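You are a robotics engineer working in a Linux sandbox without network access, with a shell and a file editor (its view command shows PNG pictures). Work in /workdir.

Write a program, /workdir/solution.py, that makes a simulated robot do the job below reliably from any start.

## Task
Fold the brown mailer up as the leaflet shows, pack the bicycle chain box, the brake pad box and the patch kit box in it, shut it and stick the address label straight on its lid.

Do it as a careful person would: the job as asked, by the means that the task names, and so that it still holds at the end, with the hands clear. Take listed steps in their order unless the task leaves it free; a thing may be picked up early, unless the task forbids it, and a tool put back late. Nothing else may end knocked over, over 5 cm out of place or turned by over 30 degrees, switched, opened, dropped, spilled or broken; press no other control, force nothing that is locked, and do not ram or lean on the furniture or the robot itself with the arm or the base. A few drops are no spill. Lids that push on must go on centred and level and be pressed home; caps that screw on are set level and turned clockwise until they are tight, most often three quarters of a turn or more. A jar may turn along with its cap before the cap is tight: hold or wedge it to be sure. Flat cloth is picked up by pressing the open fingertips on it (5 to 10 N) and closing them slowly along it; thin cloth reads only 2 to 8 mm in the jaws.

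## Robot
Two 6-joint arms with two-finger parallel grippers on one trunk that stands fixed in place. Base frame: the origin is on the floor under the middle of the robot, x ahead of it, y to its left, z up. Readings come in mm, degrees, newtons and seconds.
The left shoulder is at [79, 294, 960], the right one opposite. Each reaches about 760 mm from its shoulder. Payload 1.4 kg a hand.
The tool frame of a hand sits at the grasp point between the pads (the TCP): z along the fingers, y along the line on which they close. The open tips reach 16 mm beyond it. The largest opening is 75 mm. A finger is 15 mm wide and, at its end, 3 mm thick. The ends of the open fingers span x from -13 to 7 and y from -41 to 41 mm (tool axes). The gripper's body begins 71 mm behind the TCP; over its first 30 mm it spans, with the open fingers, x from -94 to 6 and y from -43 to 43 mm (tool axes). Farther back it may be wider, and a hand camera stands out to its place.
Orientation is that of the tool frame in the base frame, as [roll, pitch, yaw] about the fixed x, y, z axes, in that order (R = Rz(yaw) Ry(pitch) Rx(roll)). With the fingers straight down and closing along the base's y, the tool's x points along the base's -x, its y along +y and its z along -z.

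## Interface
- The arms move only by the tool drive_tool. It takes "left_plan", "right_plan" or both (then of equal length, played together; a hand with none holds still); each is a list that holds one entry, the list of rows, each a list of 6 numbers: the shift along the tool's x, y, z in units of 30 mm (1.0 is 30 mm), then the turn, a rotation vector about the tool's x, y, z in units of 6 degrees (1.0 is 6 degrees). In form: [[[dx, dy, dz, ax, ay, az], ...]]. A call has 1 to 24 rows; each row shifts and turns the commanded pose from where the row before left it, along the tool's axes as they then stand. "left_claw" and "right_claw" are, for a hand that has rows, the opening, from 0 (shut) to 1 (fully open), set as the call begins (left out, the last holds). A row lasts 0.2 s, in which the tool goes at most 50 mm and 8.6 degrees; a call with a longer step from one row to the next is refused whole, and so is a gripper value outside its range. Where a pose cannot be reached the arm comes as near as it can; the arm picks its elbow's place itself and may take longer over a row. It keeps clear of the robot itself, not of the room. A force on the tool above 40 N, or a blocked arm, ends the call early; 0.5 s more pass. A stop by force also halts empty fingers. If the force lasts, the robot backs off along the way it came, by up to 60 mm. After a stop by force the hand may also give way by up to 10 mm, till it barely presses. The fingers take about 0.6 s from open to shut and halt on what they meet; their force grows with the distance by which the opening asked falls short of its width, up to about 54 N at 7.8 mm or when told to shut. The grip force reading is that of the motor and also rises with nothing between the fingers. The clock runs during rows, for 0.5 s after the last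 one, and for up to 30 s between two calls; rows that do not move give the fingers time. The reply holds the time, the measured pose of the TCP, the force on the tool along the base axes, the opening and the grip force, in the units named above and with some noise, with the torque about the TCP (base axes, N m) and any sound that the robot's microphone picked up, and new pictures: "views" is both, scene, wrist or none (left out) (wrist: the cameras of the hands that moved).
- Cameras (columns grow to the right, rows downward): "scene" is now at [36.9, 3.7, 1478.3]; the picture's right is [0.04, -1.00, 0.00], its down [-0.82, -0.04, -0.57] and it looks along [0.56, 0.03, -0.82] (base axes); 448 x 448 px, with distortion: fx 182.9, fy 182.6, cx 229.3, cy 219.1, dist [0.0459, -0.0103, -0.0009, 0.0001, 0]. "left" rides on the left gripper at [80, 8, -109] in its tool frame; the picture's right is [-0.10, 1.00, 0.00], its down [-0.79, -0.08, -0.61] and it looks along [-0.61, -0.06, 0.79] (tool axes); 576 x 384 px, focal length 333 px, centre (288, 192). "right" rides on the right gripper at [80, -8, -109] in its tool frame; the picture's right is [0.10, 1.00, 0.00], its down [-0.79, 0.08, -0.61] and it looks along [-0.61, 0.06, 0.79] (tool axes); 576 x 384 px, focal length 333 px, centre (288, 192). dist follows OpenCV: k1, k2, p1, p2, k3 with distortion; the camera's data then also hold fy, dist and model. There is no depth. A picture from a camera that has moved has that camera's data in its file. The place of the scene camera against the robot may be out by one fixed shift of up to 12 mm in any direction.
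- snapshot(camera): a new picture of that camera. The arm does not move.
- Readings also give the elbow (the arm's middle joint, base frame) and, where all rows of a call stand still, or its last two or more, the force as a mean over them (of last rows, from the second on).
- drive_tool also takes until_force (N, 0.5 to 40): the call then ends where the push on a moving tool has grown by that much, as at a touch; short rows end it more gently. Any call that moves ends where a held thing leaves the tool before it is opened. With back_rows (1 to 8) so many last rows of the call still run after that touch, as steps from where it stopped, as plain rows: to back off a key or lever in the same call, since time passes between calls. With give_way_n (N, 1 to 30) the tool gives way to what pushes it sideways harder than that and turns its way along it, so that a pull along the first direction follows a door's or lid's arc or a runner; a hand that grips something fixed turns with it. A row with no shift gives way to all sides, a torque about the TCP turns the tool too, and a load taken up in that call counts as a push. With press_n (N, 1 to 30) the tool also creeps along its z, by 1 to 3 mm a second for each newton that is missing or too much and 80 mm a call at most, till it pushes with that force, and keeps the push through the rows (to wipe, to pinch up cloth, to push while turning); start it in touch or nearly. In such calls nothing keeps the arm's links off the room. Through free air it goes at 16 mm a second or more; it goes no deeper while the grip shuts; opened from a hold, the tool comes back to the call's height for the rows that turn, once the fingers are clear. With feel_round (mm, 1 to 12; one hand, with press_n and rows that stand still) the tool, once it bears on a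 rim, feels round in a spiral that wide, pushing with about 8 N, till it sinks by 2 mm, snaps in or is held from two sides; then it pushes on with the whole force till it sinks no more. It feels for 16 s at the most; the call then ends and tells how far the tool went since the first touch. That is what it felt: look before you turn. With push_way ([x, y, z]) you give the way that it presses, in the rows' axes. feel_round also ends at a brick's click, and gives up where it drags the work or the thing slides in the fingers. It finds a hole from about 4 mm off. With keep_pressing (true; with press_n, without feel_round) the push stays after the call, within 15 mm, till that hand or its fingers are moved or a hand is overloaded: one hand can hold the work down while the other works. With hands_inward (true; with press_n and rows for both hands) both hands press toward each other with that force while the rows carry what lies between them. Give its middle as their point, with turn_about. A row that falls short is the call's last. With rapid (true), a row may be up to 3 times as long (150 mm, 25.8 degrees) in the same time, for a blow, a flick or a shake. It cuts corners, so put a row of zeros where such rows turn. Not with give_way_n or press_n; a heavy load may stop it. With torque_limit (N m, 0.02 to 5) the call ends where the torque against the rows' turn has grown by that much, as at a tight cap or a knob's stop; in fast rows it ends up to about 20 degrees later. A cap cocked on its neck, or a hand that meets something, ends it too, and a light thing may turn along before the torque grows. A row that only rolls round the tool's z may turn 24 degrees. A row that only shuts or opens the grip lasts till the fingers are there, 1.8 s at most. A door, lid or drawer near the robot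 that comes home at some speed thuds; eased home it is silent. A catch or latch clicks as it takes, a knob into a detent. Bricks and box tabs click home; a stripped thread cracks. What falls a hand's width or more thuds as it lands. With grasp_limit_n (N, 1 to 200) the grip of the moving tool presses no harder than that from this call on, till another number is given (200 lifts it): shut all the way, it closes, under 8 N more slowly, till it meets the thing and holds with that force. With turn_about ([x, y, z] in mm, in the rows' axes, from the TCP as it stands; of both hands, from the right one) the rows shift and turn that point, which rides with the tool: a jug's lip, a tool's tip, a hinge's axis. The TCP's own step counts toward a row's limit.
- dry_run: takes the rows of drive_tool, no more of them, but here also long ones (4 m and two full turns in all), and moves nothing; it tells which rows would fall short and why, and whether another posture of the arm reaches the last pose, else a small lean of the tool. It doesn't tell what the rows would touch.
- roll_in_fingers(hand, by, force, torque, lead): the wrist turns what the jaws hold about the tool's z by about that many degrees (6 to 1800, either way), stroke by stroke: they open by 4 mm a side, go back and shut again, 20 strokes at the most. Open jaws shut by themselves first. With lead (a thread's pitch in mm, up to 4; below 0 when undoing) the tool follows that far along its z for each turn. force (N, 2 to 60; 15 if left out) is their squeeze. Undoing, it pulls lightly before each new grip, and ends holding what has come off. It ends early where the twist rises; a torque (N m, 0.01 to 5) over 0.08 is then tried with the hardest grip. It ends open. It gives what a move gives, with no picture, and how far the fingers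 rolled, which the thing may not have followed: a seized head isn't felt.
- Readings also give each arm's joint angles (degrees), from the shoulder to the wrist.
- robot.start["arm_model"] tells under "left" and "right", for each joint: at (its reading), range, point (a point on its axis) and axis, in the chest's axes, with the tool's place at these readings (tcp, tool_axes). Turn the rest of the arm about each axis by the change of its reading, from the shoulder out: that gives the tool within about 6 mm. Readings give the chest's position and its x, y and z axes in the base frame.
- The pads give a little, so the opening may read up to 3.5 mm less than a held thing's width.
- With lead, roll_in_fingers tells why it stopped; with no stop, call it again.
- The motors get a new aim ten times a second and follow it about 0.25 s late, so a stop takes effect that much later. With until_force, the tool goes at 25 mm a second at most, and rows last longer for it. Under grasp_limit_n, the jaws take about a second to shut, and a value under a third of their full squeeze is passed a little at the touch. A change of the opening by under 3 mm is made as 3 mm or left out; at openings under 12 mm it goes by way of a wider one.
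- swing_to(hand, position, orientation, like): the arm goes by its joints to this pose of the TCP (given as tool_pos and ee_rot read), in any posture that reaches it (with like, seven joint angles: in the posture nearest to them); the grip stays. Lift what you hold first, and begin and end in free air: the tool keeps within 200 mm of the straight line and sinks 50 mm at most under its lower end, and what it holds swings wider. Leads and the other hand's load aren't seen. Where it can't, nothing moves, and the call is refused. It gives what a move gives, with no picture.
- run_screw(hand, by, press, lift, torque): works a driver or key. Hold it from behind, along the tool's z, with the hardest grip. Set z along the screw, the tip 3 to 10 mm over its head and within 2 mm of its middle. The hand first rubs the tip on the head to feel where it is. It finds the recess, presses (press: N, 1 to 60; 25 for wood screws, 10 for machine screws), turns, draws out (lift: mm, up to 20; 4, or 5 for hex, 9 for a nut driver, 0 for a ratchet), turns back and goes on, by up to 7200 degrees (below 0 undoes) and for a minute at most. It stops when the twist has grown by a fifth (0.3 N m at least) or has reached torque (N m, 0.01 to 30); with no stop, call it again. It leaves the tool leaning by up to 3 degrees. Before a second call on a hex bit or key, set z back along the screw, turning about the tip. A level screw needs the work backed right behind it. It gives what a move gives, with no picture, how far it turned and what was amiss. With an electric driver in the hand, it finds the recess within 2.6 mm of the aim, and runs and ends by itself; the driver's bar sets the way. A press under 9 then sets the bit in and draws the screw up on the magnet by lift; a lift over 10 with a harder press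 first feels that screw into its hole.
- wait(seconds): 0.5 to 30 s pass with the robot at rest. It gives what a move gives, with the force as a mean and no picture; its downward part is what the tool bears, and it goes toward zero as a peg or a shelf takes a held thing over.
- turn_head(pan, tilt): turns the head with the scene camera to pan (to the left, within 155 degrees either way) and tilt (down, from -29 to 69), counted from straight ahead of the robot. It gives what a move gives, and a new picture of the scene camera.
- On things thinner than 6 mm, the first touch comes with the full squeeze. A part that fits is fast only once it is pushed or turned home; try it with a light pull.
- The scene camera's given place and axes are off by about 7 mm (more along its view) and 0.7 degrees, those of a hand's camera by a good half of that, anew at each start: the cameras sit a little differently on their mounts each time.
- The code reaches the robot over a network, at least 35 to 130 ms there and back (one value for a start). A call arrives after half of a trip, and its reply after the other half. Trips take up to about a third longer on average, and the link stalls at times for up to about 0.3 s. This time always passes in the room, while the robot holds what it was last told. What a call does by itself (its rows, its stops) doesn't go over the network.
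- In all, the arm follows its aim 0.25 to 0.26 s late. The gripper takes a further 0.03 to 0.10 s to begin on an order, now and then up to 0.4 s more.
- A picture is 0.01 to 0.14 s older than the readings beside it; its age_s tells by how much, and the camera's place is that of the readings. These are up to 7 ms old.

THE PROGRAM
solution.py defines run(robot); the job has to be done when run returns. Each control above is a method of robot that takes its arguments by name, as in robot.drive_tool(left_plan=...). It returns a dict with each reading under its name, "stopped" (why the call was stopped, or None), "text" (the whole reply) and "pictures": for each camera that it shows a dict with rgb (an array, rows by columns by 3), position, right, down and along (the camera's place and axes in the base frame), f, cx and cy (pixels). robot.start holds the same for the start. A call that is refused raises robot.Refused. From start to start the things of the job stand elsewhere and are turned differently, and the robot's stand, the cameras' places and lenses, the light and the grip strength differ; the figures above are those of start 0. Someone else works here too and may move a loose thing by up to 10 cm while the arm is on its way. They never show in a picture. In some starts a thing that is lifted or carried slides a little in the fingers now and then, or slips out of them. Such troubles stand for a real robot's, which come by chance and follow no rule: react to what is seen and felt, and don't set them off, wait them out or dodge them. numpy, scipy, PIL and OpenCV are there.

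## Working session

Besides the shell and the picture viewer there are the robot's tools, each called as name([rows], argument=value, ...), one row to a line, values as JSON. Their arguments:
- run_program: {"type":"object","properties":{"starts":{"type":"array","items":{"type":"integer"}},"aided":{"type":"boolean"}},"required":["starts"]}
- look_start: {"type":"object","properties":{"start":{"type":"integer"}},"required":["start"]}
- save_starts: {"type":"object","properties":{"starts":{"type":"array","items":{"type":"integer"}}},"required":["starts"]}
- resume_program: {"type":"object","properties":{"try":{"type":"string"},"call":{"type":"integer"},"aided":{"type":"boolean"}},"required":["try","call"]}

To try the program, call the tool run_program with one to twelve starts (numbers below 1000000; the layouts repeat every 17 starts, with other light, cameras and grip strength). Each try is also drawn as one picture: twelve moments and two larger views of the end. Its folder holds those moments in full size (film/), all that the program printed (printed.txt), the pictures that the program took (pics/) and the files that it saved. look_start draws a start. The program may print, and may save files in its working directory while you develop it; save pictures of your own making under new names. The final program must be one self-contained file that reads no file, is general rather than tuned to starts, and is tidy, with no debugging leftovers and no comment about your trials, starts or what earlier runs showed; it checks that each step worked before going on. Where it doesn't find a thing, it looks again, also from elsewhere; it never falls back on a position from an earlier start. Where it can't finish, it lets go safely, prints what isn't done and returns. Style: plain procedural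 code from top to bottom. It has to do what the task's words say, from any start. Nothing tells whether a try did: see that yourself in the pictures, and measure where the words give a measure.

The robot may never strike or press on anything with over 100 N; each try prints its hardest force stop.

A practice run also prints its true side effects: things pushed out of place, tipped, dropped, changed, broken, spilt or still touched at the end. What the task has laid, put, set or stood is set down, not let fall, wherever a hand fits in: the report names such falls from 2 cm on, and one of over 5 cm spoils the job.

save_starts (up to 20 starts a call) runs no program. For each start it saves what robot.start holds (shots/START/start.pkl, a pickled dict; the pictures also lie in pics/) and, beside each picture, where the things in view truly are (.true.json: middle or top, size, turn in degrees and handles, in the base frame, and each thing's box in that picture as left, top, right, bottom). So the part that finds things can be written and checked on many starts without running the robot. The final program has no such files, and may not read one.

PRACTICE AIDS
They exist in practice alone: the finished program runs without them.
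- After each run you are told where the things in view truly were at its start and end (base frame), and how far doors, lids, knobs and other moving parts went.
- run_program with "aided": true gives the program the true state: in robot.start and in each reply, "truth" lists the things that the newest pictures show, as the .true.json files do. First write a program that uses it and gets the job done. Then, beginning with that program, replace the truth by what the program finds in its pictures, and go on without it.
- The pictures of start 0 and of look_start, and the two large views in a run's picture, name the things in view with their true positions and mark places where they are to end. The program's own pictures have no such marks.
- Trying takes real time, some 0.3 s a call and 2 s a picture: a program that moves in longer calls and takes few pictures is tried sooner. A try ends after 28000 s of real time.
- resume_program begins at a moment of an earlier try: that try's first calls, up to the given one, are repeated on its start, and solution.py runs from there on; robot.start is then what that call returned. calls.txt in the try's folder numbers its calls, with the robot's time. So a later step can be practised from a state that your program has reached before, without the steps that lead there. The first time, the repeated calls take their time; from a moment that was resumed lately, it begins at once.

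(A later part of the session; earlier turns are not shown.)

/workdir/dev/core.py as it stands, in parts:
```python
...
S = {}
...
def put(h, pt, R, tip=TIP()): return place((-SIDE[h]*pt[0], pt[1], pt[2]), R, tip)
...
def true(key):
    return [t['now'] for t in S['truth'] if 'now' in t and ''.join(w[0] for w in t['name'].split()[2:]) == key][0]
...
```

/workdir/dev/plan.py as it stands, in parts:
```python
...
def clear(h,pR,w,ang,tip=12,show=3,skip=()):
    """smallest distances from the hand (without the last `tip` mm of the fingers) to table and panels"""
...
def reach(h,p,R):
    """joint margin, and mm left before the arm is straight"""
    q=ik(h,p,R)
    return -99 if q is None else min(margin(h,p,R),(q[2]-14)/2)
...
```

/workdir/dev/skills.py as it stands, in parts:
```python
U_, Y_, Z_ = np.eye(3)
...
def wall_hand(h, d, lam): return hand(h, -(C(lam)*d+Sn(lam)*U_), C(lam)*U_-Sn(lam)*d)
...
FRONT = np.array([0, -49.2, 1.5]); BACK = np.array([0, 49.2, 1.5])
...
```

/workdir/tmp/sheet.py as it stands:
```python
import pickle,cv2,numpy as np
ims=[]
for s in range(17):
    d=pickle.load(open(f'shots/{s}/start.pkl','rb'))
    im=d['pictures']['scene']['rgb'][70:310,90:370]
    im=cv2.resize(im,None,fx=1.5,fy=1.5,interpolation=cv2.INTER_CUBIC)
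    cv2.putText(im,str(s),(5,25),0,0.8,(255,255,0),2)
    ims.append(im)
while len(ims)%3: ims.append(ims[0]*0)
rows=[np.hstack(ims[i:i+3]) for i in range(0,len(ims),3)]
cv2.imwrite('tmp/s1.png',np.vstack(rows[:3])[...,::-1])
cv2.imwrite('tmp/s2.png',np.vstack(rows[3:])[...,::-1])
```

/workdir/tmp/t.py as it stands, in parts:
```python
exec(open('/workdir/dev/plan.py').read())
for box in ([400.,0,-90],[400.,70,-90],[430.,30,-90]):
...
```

```bash
cd /workdir; cat dev/vis.py dev/mailer.py dev/skills.py dev/log.py dev/e17.py dev/e18.py
```

```text
from scipy.ndimage import map_coordinates
HALF = [(0,-93.5),(5,-94.8),(8.7,-98.5),(10,-103.6),(85,-103.6),(85,-101.6),(104,-100.6),(129.5,-85.6),(129.5,-56),(127,-52.5),(129.5,-50.4),(143.3,-50.4),(143.3,-46.4),(203,-43.7),
        (203,-9),(205.5,-8),(205.5,8),(203,9),(203,43.9),(143.3,46.6),(143.3,50.6),(129.5,50.6),(127,52.5),(129.5,56),(129.5,85.8),(104,100.8),(85,101.8),(80,104),(80,106.5),(90.5,109.7),(101.8,117),(113.3,131.6),
        (122.8,147),(122.8,175.8),(77,191.3),(77,198.3),(72.5,198.3),(72.5,225),(70,235),(63,243.3),(50,247.2),(0,247.2)]
OUTLINE = np.array(HALF + [(-x, y) for x, y in HALF[-2:0:-1]], float)*1.004
def samples(poly, step=5., trim=2., least=9.):
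    P, N = [], []
    for a, b in zip(poly, np.roll(poly, -1, 0)):
        l = np.linalg.norm(b-a)
        if l < least: continue
        t = (b-a)/l
        for s in np.linspace(trim, l-trim, max(2, int(l/step))):
            P.append(a+s*t); N.append([t[1], -t[0]])
    return np.array(P), np.array(N)
def cam_of(pic): return np.array([pic['right'], pic['down'], pic['along']]).T, np.array(pic['position'], float)
def project(pic, R, c, W):
    C = (W-c)@R; z = np.maximum(C[:, 2:], 1.); x = C[:, :2]/z
    if 'dist' in pic:
        k1, k2, p1, p2, k3 = pic['dist']; r2 = np.minimum((x*x).sum(1), 4); u, v = x.T; g = 1+r2*(k1+r2*(k2+r2*k3))
        x = np.c_[u*g+2*p1*u*v+p2*(r2+2*u*u), v*g+p1*(r2+2*v*v)+2*p2*u*v]
    return x*[pic['f'], pic.get('fy', pic['f'])]+[pic['cx']-.5, pic['cy']-.5]
def at(img, uv): return map_coordinates(img, [uv[..., 1], uv[..., 0]], order=1, mode='nearest')
def brownness(pic):
    a = cv2.GaussianBlur(pic['rgb'].astype(np.float32), (0, 0), 0.6)
    return (a[..., 0]-a[..., 2])/(a.sum(2)+30)
def free_mask(pic):
    dark = (cv2.GaussianBlur(pic['rgb'].max(2), (0, 0), 1) < 75).astype(np.uint8)
    dark = cv2.morphologyEx(dark, cv2.MORPH_OPEN, np.ones((5, 5)))
    return cv2.erode(1-dark, np.ones((9, 9)), borderValue=0).astype(np.float32)
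def fit_flat(pic, R, c, Rm, tm):
    """camera pose from the flat outline"""
    B = brownness(pic); ok = free_mask(pic)
    lift = lambda Q: np.c_[Q, np.zeros(len(Q))]@Rm.T+tm
    P, N = samples(OUTLINE); drop = 1.6*(((((c-tm)@Rm)[:2]-P)*N).sum(1) > 0)[:, None]*Rm[:, 2]
    W = lift(P)-drop; W2 = lift(P+N)-drop
    lo, hi = np.percentile(B[ok > 0], [20, 85]); M = np.clip((B-(lo+hi)/2)/(hi-lo)*4, -1, 1)*ok
    Wi, Wo = lift(P-4*N), lift(P+4*N)
    Ms = cv2.GaussianBlur(M, (0, 0), 2); best = None
    for roll in (-6, -3, 0, 3, 6):
        R1 = R@rz(roll); ui, uo = project(pic, R1, c, Wi), project(pic, R1, c, Wo)
        g = np.arange(-48, 49, 3.); D = np.stack(np.meshgrid(g, g), -1).reshape(-1, 1, 2)
        f = lambda u: map_coordinates(Ms, [u[..., 1], u[..., 0]], order=0, cval=0)
        sc = (f(ui+D)-f(uo+D)).sum(1); k = sc.argmax()
        if best is None or sc[k] > best[0]: best = sc[k], R1@Rot.from_rotvec([D[k, 0, 1]/pic['f'], -D[k, 0, 0]/pic['f'], 0]).as_matrix()
    R = best[1]
    for rng in (16, 10, 6, 4, 3):
        u = project(pic, R, c, W); t = project(pic, R, c, lift(P+N[:, ::-1]*[-1, 1])-drop)-u; n = np.c_[t[:, 1], -t[:, 0]]; n /= np.linalg.norm(n, axis=1)[:, None]+1e-9
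        n *= np.sign((n*(project(pic, R, c, W2)-u)).sum(1))[:, None]
        s = np.arange(-rng-2, rng+2.1, 0.5); uv = u[:, None]+n[:, None]*s[None, :, None]
        v = at(B, uv); good = at(ok, uv) > .99
        d = (v[:, :-6]-v[:, 6:])*(good[:, :-6] & good[:, 6:]); ss = s[3:-3]; k = np.clip(d.argmax(1), 2, len(ss)-3); i = np.arange(len(k))
        w = np.stack([np.maximum(d[i, k+j]-.6*d[i, k], 0) for j in range(-2, 3)], 1); off = ss[k]+(w@np.arange(-1, 1.1, .5))/(w.sum(1)+1e-9)
        m = (d[i, k] > .35*(hi-lo)) & good[i, k] & good[i, k+6]
        if m.sum() < 20: return None
        tgt = u+n*off[:, None]
        res = lambda x: ((project(pic, R@Rot.from_rotvec(x[:3]).as_matrix(), c+x[3:], W[m])-tgt[m])*n[m]).sum(1)
        sol = least_squares(lambda x: np.r_[res(x), x[:3]*5, x[3:]/60], np.zeros(6), loss='cauchy', f_scale=rng/5, x_scale=[.003]*3+[1]*3)
        R = R@Rot.from_rotvec(sol.x[:3]).as_matrix(); c = c+sol.x[3:]; e = res(sol.x)
    J = sol.jac; cov = np.linalg.inv(J.T@J)*1.0
    return R, c, e, P[m], N[m], tgt[m], n[m], cov
MOUNT = {'left': (np.array([80, 8, -110.]), Rot.from_matrix([[-0.0978, -0.7869, -0.6092], [0.9952, -0.0771, -0.0601], [0.0004, -0.6122, 0.7907]]).as_matrix()),
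         'right': (np.array([80, -8, -110.]), Rot.from_matrix([[0.0971, -0.7869, -0.6094], [0.9953, 0.0771, 0.0591], [0.0005, -0.6123, 0.7907]]).as_matrix())}
def tip_points(width): return np.array([[7.3, s*(width/2+2.2), 10.] for s in (-1, 1)])
def find_tips(pic, h, width):
    g = pic['rgb'].astype(np.float32).mean(2); out = []
    guess = project(pic, MOUNT[h][1], MOUNT[h][0], tip_points(width))
    for s, (u0, v0) in zip((-1, 1), guess):
        u0, v0 = int(u0), int(v0); w = cv2.resize(g[v0-30:v0+50, u0-45:u0+45], None, fx=4, fy=4, interpolation=cv2.INTER_LINEAR)
        bg, fg = np.median(w[:60]), np.percentile(w[240:], 10)
        if bg < fg+60: return None
        dark = cv2.morphologyEx((w < (bg+fg)/2).astype(np.uint8), cv2.MORPH_OPEN, np.ones((9, 9)))
        n, lab = cv2.connectedComponents(dark); k = np.bincount(lab[-1][lab[-1] > 0], minlength=2).argmax()
        m = lab == k; top = np.nonzero(m.sum(1) >= 10)[0]
        if k == 0 or top[0] < 20 or top[0] > 230: return None
        row = np.nonzero(m[top[0]+12])[0]
        if not 20 < len(row) < 55: return None
        u = row[0]-.5 if s < 0 else row[-1]+.5
        out.append([u0-45+(u+.5)/4-.5, v0-30+(top[0]+12)/4-.5])
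    return np.array(out)
def mirror(poly): return [(-x, y) for x, y in poly[::-1]]
def both(poly): return poly+mirror(poly)
PANELS = {'base': (None, None, None, both([(88.4, -49.2), (88.4, 49.2)])),
          'fw': ('base', (0, -49.2), (-1, 0), both([(0.1, -93.8), (5, -95.2), (8.7, -99), (10, -104), (85, -104), (85, -49.2)])),
          'bw': ('base', (0, 49.2), (1, 0), both([(85, 49.2), (85, 104)])),
          'l': ('bw', (0, 104), (1, 0), both([(80, 104), (77, 107), (77, 199)])),
          'tf': ('l', (0, 199), (1, 0), both([(72.8, 199), (72.8, 226), (70.3, 236), (63.3, 244.3), (50, 248.2)]))}
for k, s in (('r', 1), ('l', -1)):
    for name, parent, x, poly in [('fe', 'fw', 85, [(85, -102), (104.4, -101.2), (130, -86), (130, -56.2), (127.5, -52.7), (85, -52.7)]),
                                  ('be', 'bw', 85, [(85, 52.7), (127.5, 52.7), (130, 56.2), (130, 86), (104.4, 101.2), (85, 102)]),
                                  ('lw', 'l', 77, [(77, 107), (80.3, 107), (90.9, 110.1), (102.2, 117.5), (113.8, 132.1), (123.3, 147.6), (123.3, 176.5), (77, 192)]),
                                  ('ow', 'base', 88.4, [(88.4, -50.7), (143.6, -50.7), (143.6, 50.7), (88.4, 50.7)]),
                                  ('wt', k+'ow', 143.6, [(143.6, -46.7), (150.3, -46.5), (150.3, 46.5), (143.6, 46.7)]),
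                                  ('iw', k+'wt', 150.3, [(150.3, -46.5), (203.8, -44), (203.8, 44), (150.3, 46.5)])]:
        PANELS[k+name] = (parent, (s*x, 0), (0, -s), poly if s > 0 else mirror(poly))
def frames(ang):
    """panel -> (R, t) that take flat coordinates (z from the card's middle) to the mailer's frame"""
    F = {'base': (np.eye(3), np.array([0, 0, 1.5]))}
    for name, (parent, pt, axis, poly) in PANELS.items():
        if parent:
            R = rod([axis[0], axis[1], 0], np.radians(ang.get(name, 0))); c = np.array([pt[0], pt[1], 0.]); Rp, tp = F[parent]
            F[name] = (Rp@R, Rp@(c-R@c)+tp)
    return F
U_, Y_, Z_ = np.eye(3)
def st(h, n, t=TIP(), pic=True):
    if pic: photo(h)
    P(n, got(h, t), force(h), angles(S['truth']) if pic else '')
def press(h, pt, R, f, tip=TIP(), up=45):
    go({h: [put(h, np.add(pt, [0, 0, up]), R, tip)]})
    hp = put(h, pt, R, tip)
    go({h: [put(h, np.add(pt, [0, 0, 8]), R, tip), hp, pushing(h, hp, [0, 0, -f], tip)]}, step=8, rest=1); S['held', h] = (pt, R, tip)
def lift(h, up=50):
    pt, R, tip = S['held', h]; go({h: [put(h, pt, R, tip), put(h, np.add(pt, [0, 0, up]), R, tip)]}, step=12)
def drag(h, goal, f=8.):
    start = S['box'].copy(); pt = (0, 0, 3)
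    ori = lambda: hand(h, -Z_, (.5, -1, 0))
    swing(h, *put(h, (0, 0, 50), ori())); grip({h: 75}); press(h, pt, ori(), f)
    n = int(max(np.linalg.norm(goal[:2]-start[:2])/15, abs(goal[2]-start[2])/4))+1; lead = np.zeros(3)
    for s in list(np.linspace(0, 1, n+1)[1:])+[1, 1]:
        S['box'] = start+(goal-start)*s; p, R = put(h, pt, ori())
        go({h: [pushing(h, (p+lead, R), [0, 0, -f])]})
        e = p-pose(h)[0]; lead[:2] += .8*e[:2]
    st(h, 'dragged'); S['held', h] = (pt, ori(), TIP()); lift(h)
def wall_hand(h, d, lam): return hand(h, -(C(lam)*d+Sn(lam)*U_), C(lam)*U_-Sn(lam)*d)
def front_dir(a): return np.array([0, -C(a), Sn(a)])
def back_dir(a): return np.array([0, C(a), Sn(a)])
FRONT = np.array([0, -49.2, 1.5]); BACK = np.array([0, 49.2, 1.5])
def catch(h, at, out, pivot, length, top, back, n=8., side=0.):
    """lifts a flat edge by friction; out: away from the crease"""
    at = np.array(at, float); out = np.array(out, float)
    R = hand(h, -out*Sn(5)-Z_*C(5), np.cross(Z_, out) if out[1] else -Y_); t = finger(h, R, 75, out)
    way = lambda a: out*C(a)+Z_*Sn(a)
    arc = lambda a, r: put(h, pivot+way(a)*r, R, t)
    push = lambda a, r, n, up: pushing(h, arc(a, r), vec(h, -n*way(a)+up*way(a+90)+side*n*np.cross(Z_, out)), t)
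    def radius(): g = got(h, t)-pivot; return np.hypot(g@out, g[2])
    swing(h, *put(h, pivot+out*(length+9)+Z_*50, R, t))
    go({h: [put(h, pivot+out*(length+9)+Z_*30, R, t)]}, claw={h: 75})
    go({h: [put(h, pivot+out*(length+9)+Z_*6, R, t), push(0, length+9, 0, -2)]}, step=8, rest=1)
    go({h: [push(0, length+2, 1, -2), push(0, length+2, .6*n, -2)]}, step=6, rest=1)
    go({h: [push(0, radius(), n, -2)]}, step=6, rest=1)
    for a in np.arange(top % 8, top+1, 8.): go({h: [push(a, radius(), n, 1.5 if a > 8 else .7)]}, step=5)
    st(h, 'top', t); S['robot'].wait(seconds=2)
    r = radius()
    go({h: [push(top+(back-top)*s, r, n*(1-s), 1.5*(1-s)) for s in (.25, .5, .75, 1)]+[arc(back, r+22)]}, step=6); st(h, 'out', t)
def light(v):
    if isinstance(v, dict): return {k: light(x) for k, x in v.items() if k not in ('rgb', 'robot', 'out', 'text')}
    if isinstance(v, (list, tuple)): return type(v)(light(x) for x in v)
    return v
class Log:
    """Development only: records every call and its reply."""
    def __init__(s, robot):
        s.r = robot; s.log = [('start', {}, robot.start)]; s.start = robot.start; s.Refused = robot.Refused; s.states = {}
    def state(s): s.states[S.get('base', 0)+len(s.log)-1] = pickle.dumps(light(S))
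    def __getattr__(s, n):
        f = getattr(s.r, n)
        def g(**k):
            s.state(); r = f(**k); s.log.append((n, k, r)); return r
        return g
    def save(s):
        s.state(); pickle.dump(s.log, open('log.pkl', 'wb')); pickle.dump(s.states, open('states.pkl', 'wb'))
def run(robot):
    L = Log(robot)
    try: main(L)
    except Exception:
        import traceback; P(traceback.format_exc()[-900:])
    finally: L.save()
def main(robot):
    again(robot,'023_start2',41)
    drag('right',np.array([385,0,-90.]),14); retruth('right'); mark('dragged')
    RH=hand('right',(-Sn(52),-Sn(8)*C(52),-C(52)*C(8)),U_); th=np.array([5,0,16.])
    swing('right',*put('right',(25,94,60),RH,th)); grip({'right':0}); press('right',(25,94,3),RH,22,th)
    h='left'; X=50
    catch(h,(X,-104),-Y_,np.array([X,49.2,0]),153,46,24,7.5,-.2); mark('tipped')
    b=true('bw')
    if b<14: return
    d=front_dir(48); R=wall_hand(h,d,15); pt=BACK+X*U_+125*front_dir(b)
    go({h:[put(h,pt+d*70,R)]},claw={h:40}); go({h:[put(h,pt+d*30,R),put(h,pt,R)]},step=12); settle({h:put(h,pt,R)})
    grip({h:0},5); st(h,'shut')
    def carry(a): d=front_dir(np.interp(a,[20,55,88],[45,66,84])); return put(h,BACK+X*U_+98.4*front_dir(a)+27*d,wall_hand(h,d,15))
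    track(h,[carry(a) for a in (22,32,42,52,62,72,80,88,88)]); st(h,'up'); robot.wait(seconds=2)
    go({h:[carry(a) for a in (80,70,60,50)]},step=8); st(h,'back')
    lift('right',20); go({'right':[put('right',(150,110,110),RH,th)]}); st(h,'free'); mark('stood')
    def fp(ph,dn=3): d=front_dir(ph); return pushing(h,put(h,FRONT+X*U_+d*27,wall_hand(h,d,15)),[0,0,-dn])
    def tilt(a): d=front_dir(62); return put(h,BACK+X*U_+98.4*front_dir(a)+27*d,wall_hand(h,d,15))
    go({h:[tilt(a) for a in (40,30,20,10)]+[fp(62)]},step=10,rest=1); st(h,'down'); retruth(h); mark('down')
def main(robot):
    again(robot,'024_start2',95)
    h='right'; R=hand(h,(-.3,.5,-.8),(0,-1,0))
    swing(h,*put(h,BACK+30*U_+135*back_dir(55),R))
    for a in (40,30,20,10,3):
        track(h,[put(h,BACK+30*U_+135*back_dir(a),R)]); st(h,a); P(S['truth'] and [(''.join(w[0] for w in t['name'].split()[2:]),t['now']) for t in S['truth'] if t['name'].endswith(('lid','back wall'))])
    go({h:[put(h,BACK+30*U_+135*back_dir(55),R)]},step=10); st(h,'off')
```

View /workdir/start0/pics/000_scene.png

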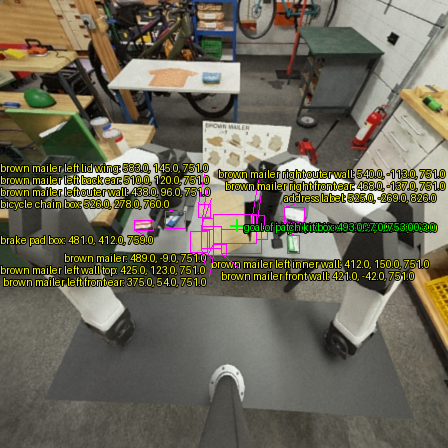

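```bash
cd /workdir; ls tmp | head -80; cat dev/plan.py; cat dev/sheet.py; ls shots/2 shots/2/pics; python3 -c "
import json
for t in json.load(open('shots/2/pics/000_scene.true.json')) if True else []: print(t)
" | cut -c1-400
```

```text
a.png
b.png
blank.png
cal.pkl
cal2.pkl
lay.py
mkcal.py
out.txt
replay.py
s1.png
s2.png
sheet.py
stiff.py
t.py
t2.py
t3.py
t4.py
t5.py
t6.py
t7.py
t8.py
t9.py
import sys
for f in ('base','vis','core','mailer'): exec(open(f'/workdir/dev/{f}.py').read())
S['box']=np.array([430.,0,-90]); S['cal']={h:np.zeros(15) for h in HANDS}; S['out']=sys.stdout
def _finger():
    out=[]
    for z in np.r_[np.arange(16,-42,-3.),-42,-52,-62]:
        x0=np.interp(-z,[-16,0,20,33,42],[-6,-19,-47,-70,-95]); t=np.interp(-z,[-16,42,62],[3,22,25])
        for x in np.linspace(x0,7,max(3,int((7-x0)/5))): out+=[(x,0,z),(x,t,z)]
        for y in np.linspace(0,t,4)[1:-1]: out+=[(x0,y,z),(7,y,z)]
    return np.array(out)
FING=_finger()
BODY=np.array([(x,y,z) for x in np.linspace(-95,8,11) for y in np.linspace(-43,43,9) for z in (-62,-76,-90) if z==-62 or abs(y)==43 or x in(-95,8)])
def hand_pts(h,p,R,w):
    """points, radii, labels in the world"""
    L=[FING*[1,s,1]+[0,s*w/2,0] for s in(-1,1)]+[BODY,np.array([(-44,0,z) for z in range(-100,-200,-15)]),np.array([(86,8*SIDE[h],-118)])]
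    pts=[p+a@R.T for a in L]; rad=[0,0,0,29,17]; lab=['f-','f+','body','cyl','cam']
    q=ik(h,p,R)
    if q is not None:
        _,_,J,A=fk(h,q,True); d=unit(np.cross(J[4]-J[3],A[3])); d=d*np.sign(d@(J[3]-J[2])) if 0 else -A[4]*(1 if h=='left' else -1)*-1
        d=A[4]*np.sign(A[4]@np.cross(J[4]-J[3],A[3]))
        t=np.linspace(0,1,8)[:,None]
        pts+=[J[4]+d*np.array([[45],[60],[78]]),J[3]+(J[4]-J[3])*t[:4],J[2]+(J[3]-J[2])*t,J[1]+(J[2]-J[1])*t]; rad+=[36,38,38,45]; lab+=['m5','m4','fore','upper']
    return np.vstack(pts),np.repeat(rad,[len(a) for a in pts]).astype(float),np.repeat(lab,[len(a) for a in pts])
def poly_dist(P,poly):
    poly=np.array(poly,float); a=poly; b=np.roll(poly,-1,0); e=b-a; d=P[:,None,:2]-a
    t=np.clip((d*e).sum(2)/((e*e).sum(1)+1e-9),0,1); dist=np.linalg.norm(d-t[...,None]*e,axis=2).min(1)
    ins=((((a[:,1]>P[:,None,1])!=(b[:,1]>P[:,None,1]))&(P[:,None,0]<a[:,0]+e[:,0]*d[...,1]/(e[:,1]+1e-12))).sum(1)%2)==1
    return np.hypot(np.where(ins,0,dist),P[:,2])
def clear(h,pR,w,ang,tip=12,show=3,skip=()):
    """smallest distances from the hand (without the last `tip` mm of the fingers) to table and panels"""
    pts,rad,lab=hand_pts(h,*pR,w); loc=(pts-pR[0])@pR[1]; m=loc[:,2]<=16-tip
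    Rm,tm=box_frame(); Q=((pts-tm)@Rm+[0,0,CARD])[m]; rad,lab=rad[m],lab[m]; out=[]
    d=Q[:,2]-rad; out.append((d.min(),'table',lab[d.argmin()]))
    for n,(R,t) in frames(ang).items():
        if n in skip: continue
        d=poly_dist((Q-t)@R,PANELS[n][3])-1.5-rad; out.append((d.min(),n,lab[d.argmin()]))
    out.sort(); return out if show is None else ' '.join('%s/%s %.0f'%(b,c,a) for a,b,c in out[:show])
from scipy.spatial.distance import cdist
def gap2(A,wa,B,wb):
    a,ra,la=hand_pts('left',*A,wa); b,rb,lb=hand_pts('right',*B,wb); D=cdist(a,b)-ra[:,None]-rb; i,j=np.unravel_index(D.argmin(),D.shape)
    return round(D[i,j]),la[i]+'/'+lb[j]
import itertools
BOXES=[np.array([425.,20,-90]),np.array([425.,70,-90])]
def reach(h,p,R):
    """joint margin, and mm left before the arm is straight"""
    q=ik(h,p,R)
    return -99 if q is None else min(margin(h,p,R),(q[2]-14)/2)
def on(panel,ang,pt,side=0):
    """mailer coordinates of a flat point of a panel; side +1 = inner (upper) face"""
    R,t=frames(ang)[panel]; return R@np.array([pt[0],pt[1],side*1.5])+t
def search(h,items,w=0,tip=None,yaws=range(-75,151,15),pitches=range(-30,61,10),rolls=range(-45,61,15),others=(),n=5,cap=12,trim=12,skip=()):
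    """items: (point in mirrored coords, angles); others: functions giving (pose,width) of the other hand"""
    tip=TIP() if tip is None else tip; out=[]
    for o in itertools.product(yaws,pitches,rolls):
        m=99
        for b in BOXES:
            S['box']=b; R=HR(h,*o); m=min([m]+[reach(h,*put(h,pt,R,tip)) for pt,a in items])
        if m<4: continue
        c=99;g=99; S['box']=BOXES[0]; R=HR(h,*o)
        for pt,a in items:
            r=clear(h,put(h,pt,R,tip),w,a,trim,None,skip)[0]
            if r[0]<c: c,cw=r[0],r[1]+'/'+r[2]
            if c<-1: break
        if c<-1: continue
        for b in BOXES:
            S['box']=b; R=HR(h,*o)
            for f in others:
                for pt,a in items[::max(1,len(items)-1)]:
                    A=(put(h,pt,R,tip),w); B=f(); g=min(g,gap2(*A,*B)[0] if h=='left' else gap2(*B,*A)[0])
        out.append((min(c,cap)+min(m,15)/5+min(g-10,30)/4*(1 if g>10 else 4),o,round(m),round(c,1),cw,g))
    out.sort(reverse=True); S['box']=BOXES[0]
    for r in out[:n]: print('  ',r[1:])
import sys,cv2,numpy as np,glob,os
def sheet(fs,out,cols=3,scale=0.75,flip=True):
    ims=[]
    for f in fs:
        im=cv2.imread(f)
        if 'scene' in f: im=cv2.resize(im[100:300,80:380],(576,384),interpolation=cv2.INTER_CUBIC)
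        elif flip: im=im[::-1,::-1]
        im=cv2.resize(im,None,fx=scale,fy=scale,interpolation=cv2.INTER_AREA if scale<1 else cv2.INTER_CUBIC).copy()
        cv2.putText(im,os.path.basename(f)[:-4],(5,20),0,0.6,(0,255,255),2); ims.append(im)
    while len(ims)%cols: ims.append(ims[0]*0)
    cv2.imwrite(out,np.vstack([np.hstack(ims[i:i+cols]) for i in range(0,len(ims),cols)]))
if __name__=='__main__':
    d=sys.argv[1]; fs=[f for f in sorted(glob.glob(d+'/pics/*.png')) if '/000_' not in f]
    if len(sys.argv)>2: fs=eval('fs['+sys.argv[2]+']')
    sheet(fs,'/workdir/tmp/a.png',int(sys.argv[3]) if len(sys.argv)>3 else 3,float(sys.argv[4]) if len(sys.argv)>4 else 0.75); print(len(fs))
shots/2:
pics
start.pkl

shots/2/pics:
000_left.json
000_left.png
000_left.true.json
000_right.json
000_right.png
000_right.true.json
000_scene.json
000_scene.png
000_scene.true.json
time_s
things
```

```bash
cd /workdir; python3 -c "
import json
d=json.load(open('shots/2/pics/000_scene.true.json'))
for t in d['things']: print(json.dumps(t)[:420])
"; cat runs/024_start2/out.txt; ls runs/024_start2 runs/024_start2/pics; cat runs/025_start2/printed.txt | tail -5
```

```text
{"name": "brown mailer", "centre": [465.0, -18.0, 751.0], "size": [176.0, 98.0, 3.0], "yaw": -94.0, "tilt": 0, "foot_top_z": [750.0, 753.0], "box": [194, 220, 237, 243]}
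{"name": "bicycle chain box", "centre": [426.0, 272.0, 760.0], "size": [95.0, 45.0, 20.0], "yaw": 103.0, "tilt": 0, "foot_top_z": [750.0, 770.0], "box": [130, 240, 157, 257]}
{"name": "brown mailer inside", "top": [469.0, -19.0, 753.0], "size": [132.0, 71.0], "yaw": -94.0}
{"name": "patch kit box", "centre": [453.0, -437.0, 760.0], "size": [75.0, 38.0, 20.0], "yaw": 0.0, "tilt": 0, "foot_top_z": [750.0, 770.0], "box": [304, 213, 320, 230]}
{"name": "address label", "centre": [599.0, -314.0, 826.0], "size": [85.0, 60.0, 0.0], "yaw": -80.0, "tilt": 0, "foot_top_z": [825.0, 826.0]}
{"name": "brown mailer right front ear", "centre": [382.0, -118.0, 751.0], "handles": [[385.0, -135.0, 751.0]], "moves": "turns", "axis": [-1.0, 0.08, 0.0], "pivot": [382.0, -97.0, 751.0], "now": -0.0, "shut_open": [90.0, 0.0], "box": [236, 241, 248, 252]}
{"name": "brown mailer right inner wall", "centre": [452.0, -195.0, 751.0], "handles": [[450.0, -214.0, 751.0]], "moves": "turns", "axis": [-1.0, 0.08, 0.0], "pivot": [454.0, -168.0, 751.0], "now": -0.0, "shut_open": [90.0, 0.0], "box": [249, 220, 264, 239]}
{"name": "brown mailer right wall top", "centre": [454.0, -165.0, 751.0], "moves": "turns", "axis": [-1.0, 0.08, 0.0], "pivot": [454.0, -161.0, 751.0], "now": -0.0, "shut_open": [90.0, 0.0], "box": [248, 220, 252, 239]}
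{"name": "brown mailer left front ear", "centre": [398.0, 93.0, 751.0], "handles": [[403.0, 109.0, 751.0]], "moves": "turns", "axis": [1.0, -0.08, 0.0], "pivot": [395.0, 72.0, 751.0], "now": -0.0, "shut_open": [90.0, 0.0], "box": [184, 243, 195, 255]}
{"name": "brown mailer right outer wall", "centre": [456.0, -134.0, 751.0], "moves": "turns", "axis": [-1.0, 0.08, 0.0], "pivot": [459.0, -106.0, 751.0], "now": -0.0, "shut_open": [90.0, 0.0], "box": [236, 219, 251, 241]}
{"name": "brown mailer front wall", "centre": [389.0, -13.0, 751.0], "moves": "turns", "axis": [0.08, 1.0, 0.0], "pivot": [416.0, -15.0, 751.0], "now": 0.0, "shut_open": [90.0, 0.0], "box": [195, 240, 238, 255]}
{"name": "brown mailer left outer wall", "centre": [474.0, 97.0, 751.0], "moves": "turns", "axis": [1.0, -0.08, 0.0], "pivot": [472.0, 70.0, 751.0], "now": -0.0, "shut_open": [90.0, 0.0], "box": [181, 222, 195, 244]}
{"name": "brown mailer left wall top", "centre": [476.0, 128.0, 751.0], "moves": "turns", "axis": [1.0, -0.08, 0.0], "pivot": [476.0, 125.0, 751.0], "now": -0.0, "shut_open": [90.0, 0.0]}
{"name": "brown mailer left inner wall", "centre": [478.0, 158.0, 751.0], "handles": [[480.0, 177.0, 751.0]], "moves": "turns", "axis": [1.0, -0.08, 0.0], "pivot": [476.0, 131.0, 751.0], "now": -0.0, "shut_open": [90.0, 0.0], "box": [166, 224, 181, 243]}
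{"name": "brown mailer right back ear", "centre": [532.0, -130.0, 751.0], "handles": [[527.0, -145.0, 751.0]], "moves": "turns", "axis": [-1.0, 0.08, 0.0], "pivot": [536.0, -109.0, 751.0], "now": 0.0, "shut_open": [90.0, 0.0], "box": [234, 210, 244, 220]}
{"name": "brown mailer left back ear", "centre": [548.0, 82.0, 751.0], "handles": [[545.0, 98.0, 751.0]], "moves": "turns", "axis": [1.0, -0.08, 0.0], "pivot": [549.0, 61.0, 751.0], "now": 0.0, "shut_open": [90.0, 0.0], "box": [189, 213, 197, 222]}
dragged [-6.6  8.4  2.9] [ -0.5  -7.1 -12.4]  B[414   6 751] -92 t0
box [393.4   2.4 -91.7]  B[406   7 752] -91 t0
MARK dragged 52
top [ 51.3 -49.8 104.1] [-4.9  8.2 -2.2] bw=45 fw=6 row=1 B[424   8 787] -93 t46
out [  50.5 -102.3   65.5] [ 1.5 -2.4  0.9] bw=23 fw=1 row=1 B[413   9 771] -93 t24
MARK tipped 71
shut [ 48.6 -61.2  54.2] [-0.7  2.3 -2.5] bw=18 fw=28 low=2 row=2 B[411   8 767] -93 t18
up [ 50.6  40.2 126.9] [1.6 7.4 0.7] bw=82 fw=3 l=1 low=1 row=1 B[451   7 801] -93 t83
back [ 47. -25. 103.] [-0.9 -1.6 -0.8] bw=49 fw=13 l=1 low=1 row=1 B[425   7 789] -93 t50
free [ 47.3 -25.4 102.9] [-0.2 -0.7  0.1] fw=14 low=1 row=1 B[426   8 789] -92 t49
MARK stood 92
down [ 46.7 -58.   27.9] [-0.4 -0.1 -3.2] bw=39 fw=58 low=1 B[415  10 752] -91 t1
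box [402.4   5.4 -91.7] bw=39 fw=58 low=1 B[415  10 752] -91 t1
MARK down 95
runs/024_start2:
calls.txt
film
film.png
log.pkl
out.txt
pics
printed.txt
solution.py
states.pkl

runs/024_start2/pics:
051_right.json
051_right.png
062_right.json
062_right.png
065_right.json
065_right.png
084_left.json
084_left.png
088_left.json
088_left.png
094_left.json
094_left.png
106_left.json
106_left.png
110_left.json
110_left.png
113_left.json
113_left.png
116_left.json
116_left.png
117_left.json
117_left.png
```

```bash
cd /workdir; python3 dev/sheet.py runs/024_start2 '-6:' 3 0.75; ls runs/024_start2/film; ls pics | head
```

```text
6
00_29s.png
01_35s.png
02_45s.png
03_51s.png
04_57s.png
05_73s.png
06_79s.png
07_92s.png
08_97s.png
09_102s.png
10_119s.png
11_119s.png
```

View /workdir/tmp/a.png

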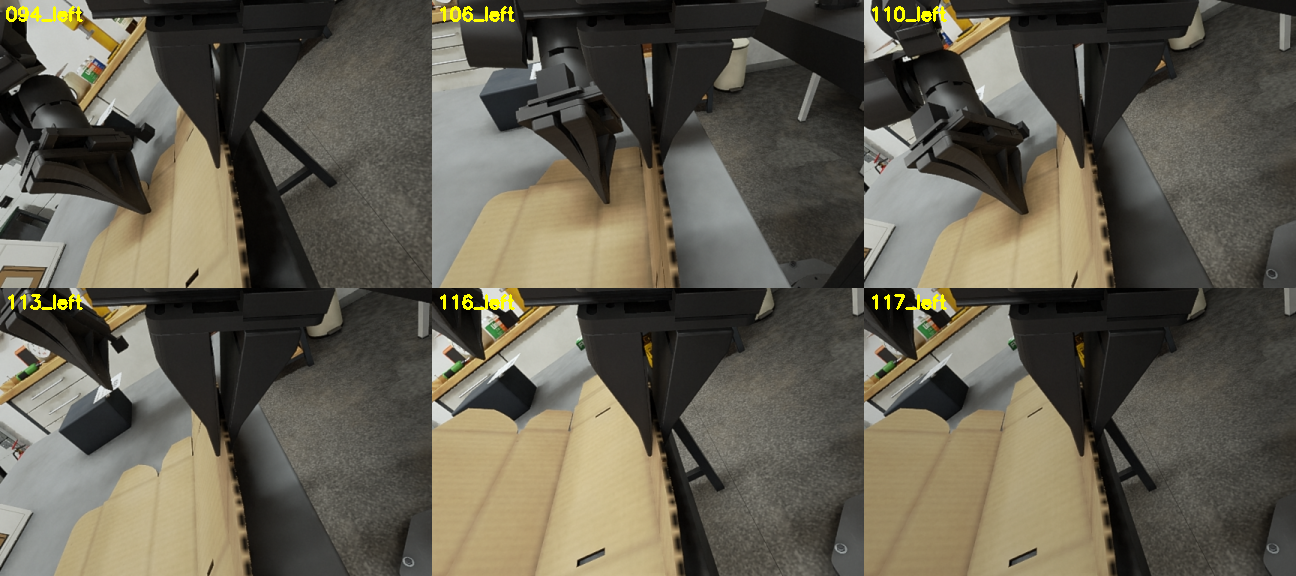

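View /workdir/runs/024_start2/film/11_119s.png

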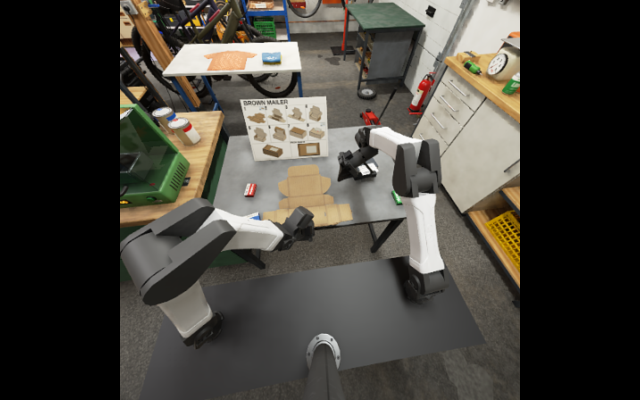

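```bash
cd /workdir; cat > tmp/p1.py <<'E'
exec(open('/workdir/dev/plan.py').read()); exec(open('/workdir/dev/skills.py').read())
def rng(ok,ph):
    g=[p for p,o in zip(ph,ok) if o]; return (g[0],g[-1]) if g else None
ph=list(range(30,156,5))
for name,piv,df,key in (('front',FRONT,front_dir,'fw'),('back',BACK,back_dir,'bw')):
  for lam in (20,30,40,50,55,60):
    for u,r in ((70,28),(80,38),(95,38)):
        if name=='back' and (lam<50 or u<80): continue
        row=[]
        for b in ((380,0,-90),(410,0,-90),(410,60,-90),(410,-50,-90),(410,0,-70)):
            S['box']=np.array(b,float); h='left'
            row.append(rng([reach(h,*put(h,piv+u*U_+r*df(p),wall_hand(h,df(p),lam)))>3 for p in ph],ph))
        S['box']=np.array([410,0,-90.])
        cl=[clear(h,put(h,piv+u*U_+r*df(p),wall_hand(h,df(p),lam)),3,{'bw':60,key:p},12,1,(key,'l'+key[0]+'e')+(('llw',) if name=='back' else ())) for p in (60,100,130,142)]
        print(name,lam,u,r,row,cl)
E
python3 tmp/p1.py
```

```text
front 20 70 28 [(30, 130), (30, 125), (35, 125), (30, 120), (30, 140)] ['table/f- 29', 'base/f+ 34', 'tf/m5 -31', 'llw/cyl -22']
front 20 80 38 [(30, 125), (30, 120), (35, 125), (30, 120), (30, 140)] ['table/f- 38', 'low/f+ 44', 'tf/m5 -25', 'llw/cyl -21']
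front 20 95 38 [(30, 130), (30, 125), (40, 125), (30, 120), (30, 140)] ['table/f- 38', 'low/f+ 44', 'tf/m5 -12', 'llw/cyl -19']
front 30 70 28 [(35, 135), (35, 130), (40, 130), (30, 130), (30, 150)] ['table/f- 28', 'base/f+ 32', 'llw/m5 -14', 'llw/cyl -17']
front 30 80 38 [(40, 130), (35, 125), (45, 125), (30, 125), (30, 150)] ['table/f- 36', 'low/f+ 42', 'llw/m5 -2', 'llw/cyl -17']
front 30 95 38 [(40, 130), (40, 125), (50, 125), (35, 125), (30, 150)] ['table/f- 36', 'low/f+ 42', 'llw/m5 2', 'llw/cyl -14']
front 40 70 28 [(45, 140), (40, 135), (45, 130), (35, 135), (30, 155)] ['table/f- 27', 'base/f+ 30', 'llw/m5 -12', 'llw/cyl -7']
front 40 80 38 [(45, 135), (45, 130), (50, 130), (40, 135), (30, 155)] ['table/f- 35', 'low/f+ 39', 'llw/m5 2', 'llw/cyl -7']
front 40 95 38 [(50, 135), (45, 130), (50, 130), (40, 130), (35, 155)] ['table/f- 35', 'low/f+ 39', 'llw/body 10', 'llw/body -1']
front 50 70 28 [(50, 145), (45, 140), (50, 135), (45, 140), (45, 155)] ['table/f- 25', 'base/f+ 27', 'llw/m5 6', 'lbe/body -1']
front 50 80 38 [(50, 140), (45, 135), (45, 130), (45, 140), (45, 155)] ['table/f- 33', 'low/f+ 37', 'llw/body 10', 'lbe/body -1']
front 50 95 38 [(55, 140), (50, 135), (50, 130), (45, 140), (50, 155)] ['table/f- 33', 'low/f+ 37', 'llw/body 10', 'llw/f+ -1']
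front 55 70 28 [(55, 145), (50, 140), (50, 135), (45, 145), (55, 155)] ['table/cam 18', 'table/cam 17', 'table/cam 6', 'table/cam -1']
front 55 80 38 [(55, 145), (50, 140), (45, 135), (45, 145), (55, 155)] ['table/cam 27', 'table/cam 27', 'llw/body 11', 'llw/f+ -1']
front 55 95 38 [(55, 145), (50, 140), (45, 130), (50, 140), (55, 155)] ['table/cam 27', 'table/cam 27', 'llw/body 11', 'llw/f+ -1']
front 60 70 28 [(55, 150), (50, 145), (50, 135), (50, 150), (60, 155)] ['table/cam 6', 'table/cam 3', 'table/cam -5', 'table/cam -9']
front 60 80 38 [(55, 145), (50, 140), (45, 135), (50, 150), (60, 155)] ['table/cam 15', 'table/cam 13', 'table/cam 3', 'table/cam -3']
front 60 95 38 [(55, 145), (50, 140), (45, 130), (50, 145), (65, 155)] ['table/cam 15', 'table/cam 13', 'table/cam 3', 'table/cam -3']
back 50 80 38 [(55, 140), (60, 145), (65, 145), (60, 145), (35, 140)] ['l/f+ -0', 'l/f+ -0', 'l/f+ -0', 'l/f- -0']
back 50 95 38 [(55, 140), (60, 145), (65, 145), (60, 145), (35, 135)] ['l/f+ 1', 'l/f+ 1', 'l/f+ 1', 'l/f- 1']
back 55 80 38 [(55, 140), (60, 145), (65, 145), (60, 145), (30, 135)] ['l/f- -0', 'l/f+ -0', 'l/f+ -0', 'l/f- -0']
back 55 95 38 [(55, 140), (60, 145), (65, 145), (60, 145), (30, 135)] ['l/f- 10', 'l/f- 10', 'l/f- 10', 'l/f- 10']
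back 60 80 38 [(50, 140), (55, 145), (65, 145), (55, 145), (30, 130)] ['l/f+ 3', 'l/f+ 3', 'l/f- 3', 'l/f- 3']
back 60 95 38 [(50, 140), (60, 145), (65, 150), (55, 145), (30, 130)] ['table/cam 7', 'table/cam 16', 'table/cam 13', 'liw/body 8']
```

```bash
cd /workdir; cat tmp/lay.py; python3 tmp/lay.py | tail -20
```

```text
exec(open('/workdir/dev/plan.py').read())
import json
def things(s):
    d={}
    for c in('left','right','scene'):
        for t in json.load(open(f'/workdir/shots/{s}/pics/000_{c}.true.json'))['things']: d[t['name']]=t
    return d
if __name__=='__main__':
  ims=[]
  for s in range(17):
    T=things(s); im=np.full((230,420,3),255,np.uint8); px=lambda P:np.c_[230-np.array(P)[:,1]*.4,(800-np.array(P)[:,0])*.4].astype(np.int32)
    def rect(c,sz,yaw,col): cv2.polylines(im,[px((np.array([[-1,-1],[1,-1],[1,1],[-1,1]])*np.array(sz[:2])/2)@rz(yaw)[:2,:2].T+c[:2])],True,col,1)
    for x in(300,400,500,600,700): cv2.line(im,*map(tuple,px([[x,600],[x,-500]]).tolist()),(225,225,225))
    for y in range(-400,501,100): cv2.line(im,*map(tuple,px([[230,y],[800,y]]).tolist()),(150,150,150) if y==0 else (225,225,225))
    m=T['brown mailer']; cv2.polylines(im,[px(OUTLINE@rz(m['yaw'])[:2,:2].T+m['centre'][:2])],True,(0,100,200),1)
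    for n,col in(('bicycle chain box',(255,0,0)),('brake pad box',(0,0,255)),('patch kit box',(0,160,0)),('address label',(0,0,0))):
        if n in T: t=T[n]; rect(np.array(t['centre']),t['size'],t['yaw'],col)
    if 'address label' in T: t=T['address label']; rect(np.array(t['centre'])+rz(t['yaw'])@[0,53,0],[120,118],t['yaw'],(90,90,90))
    cv2.putText(im,str(s),(3,18),0,.6,(0,0,0),2); cv2.rectangle(im,(0,0),(419,229),(0,0,0)); ims.append(im)
  ims+=[ims[0]*0]*3; cv2.imwrite('/workdir/tmp/a.png',np.vstack([np.hstack(ims[i:i+4]) for i in range(0,20,4)]))
```

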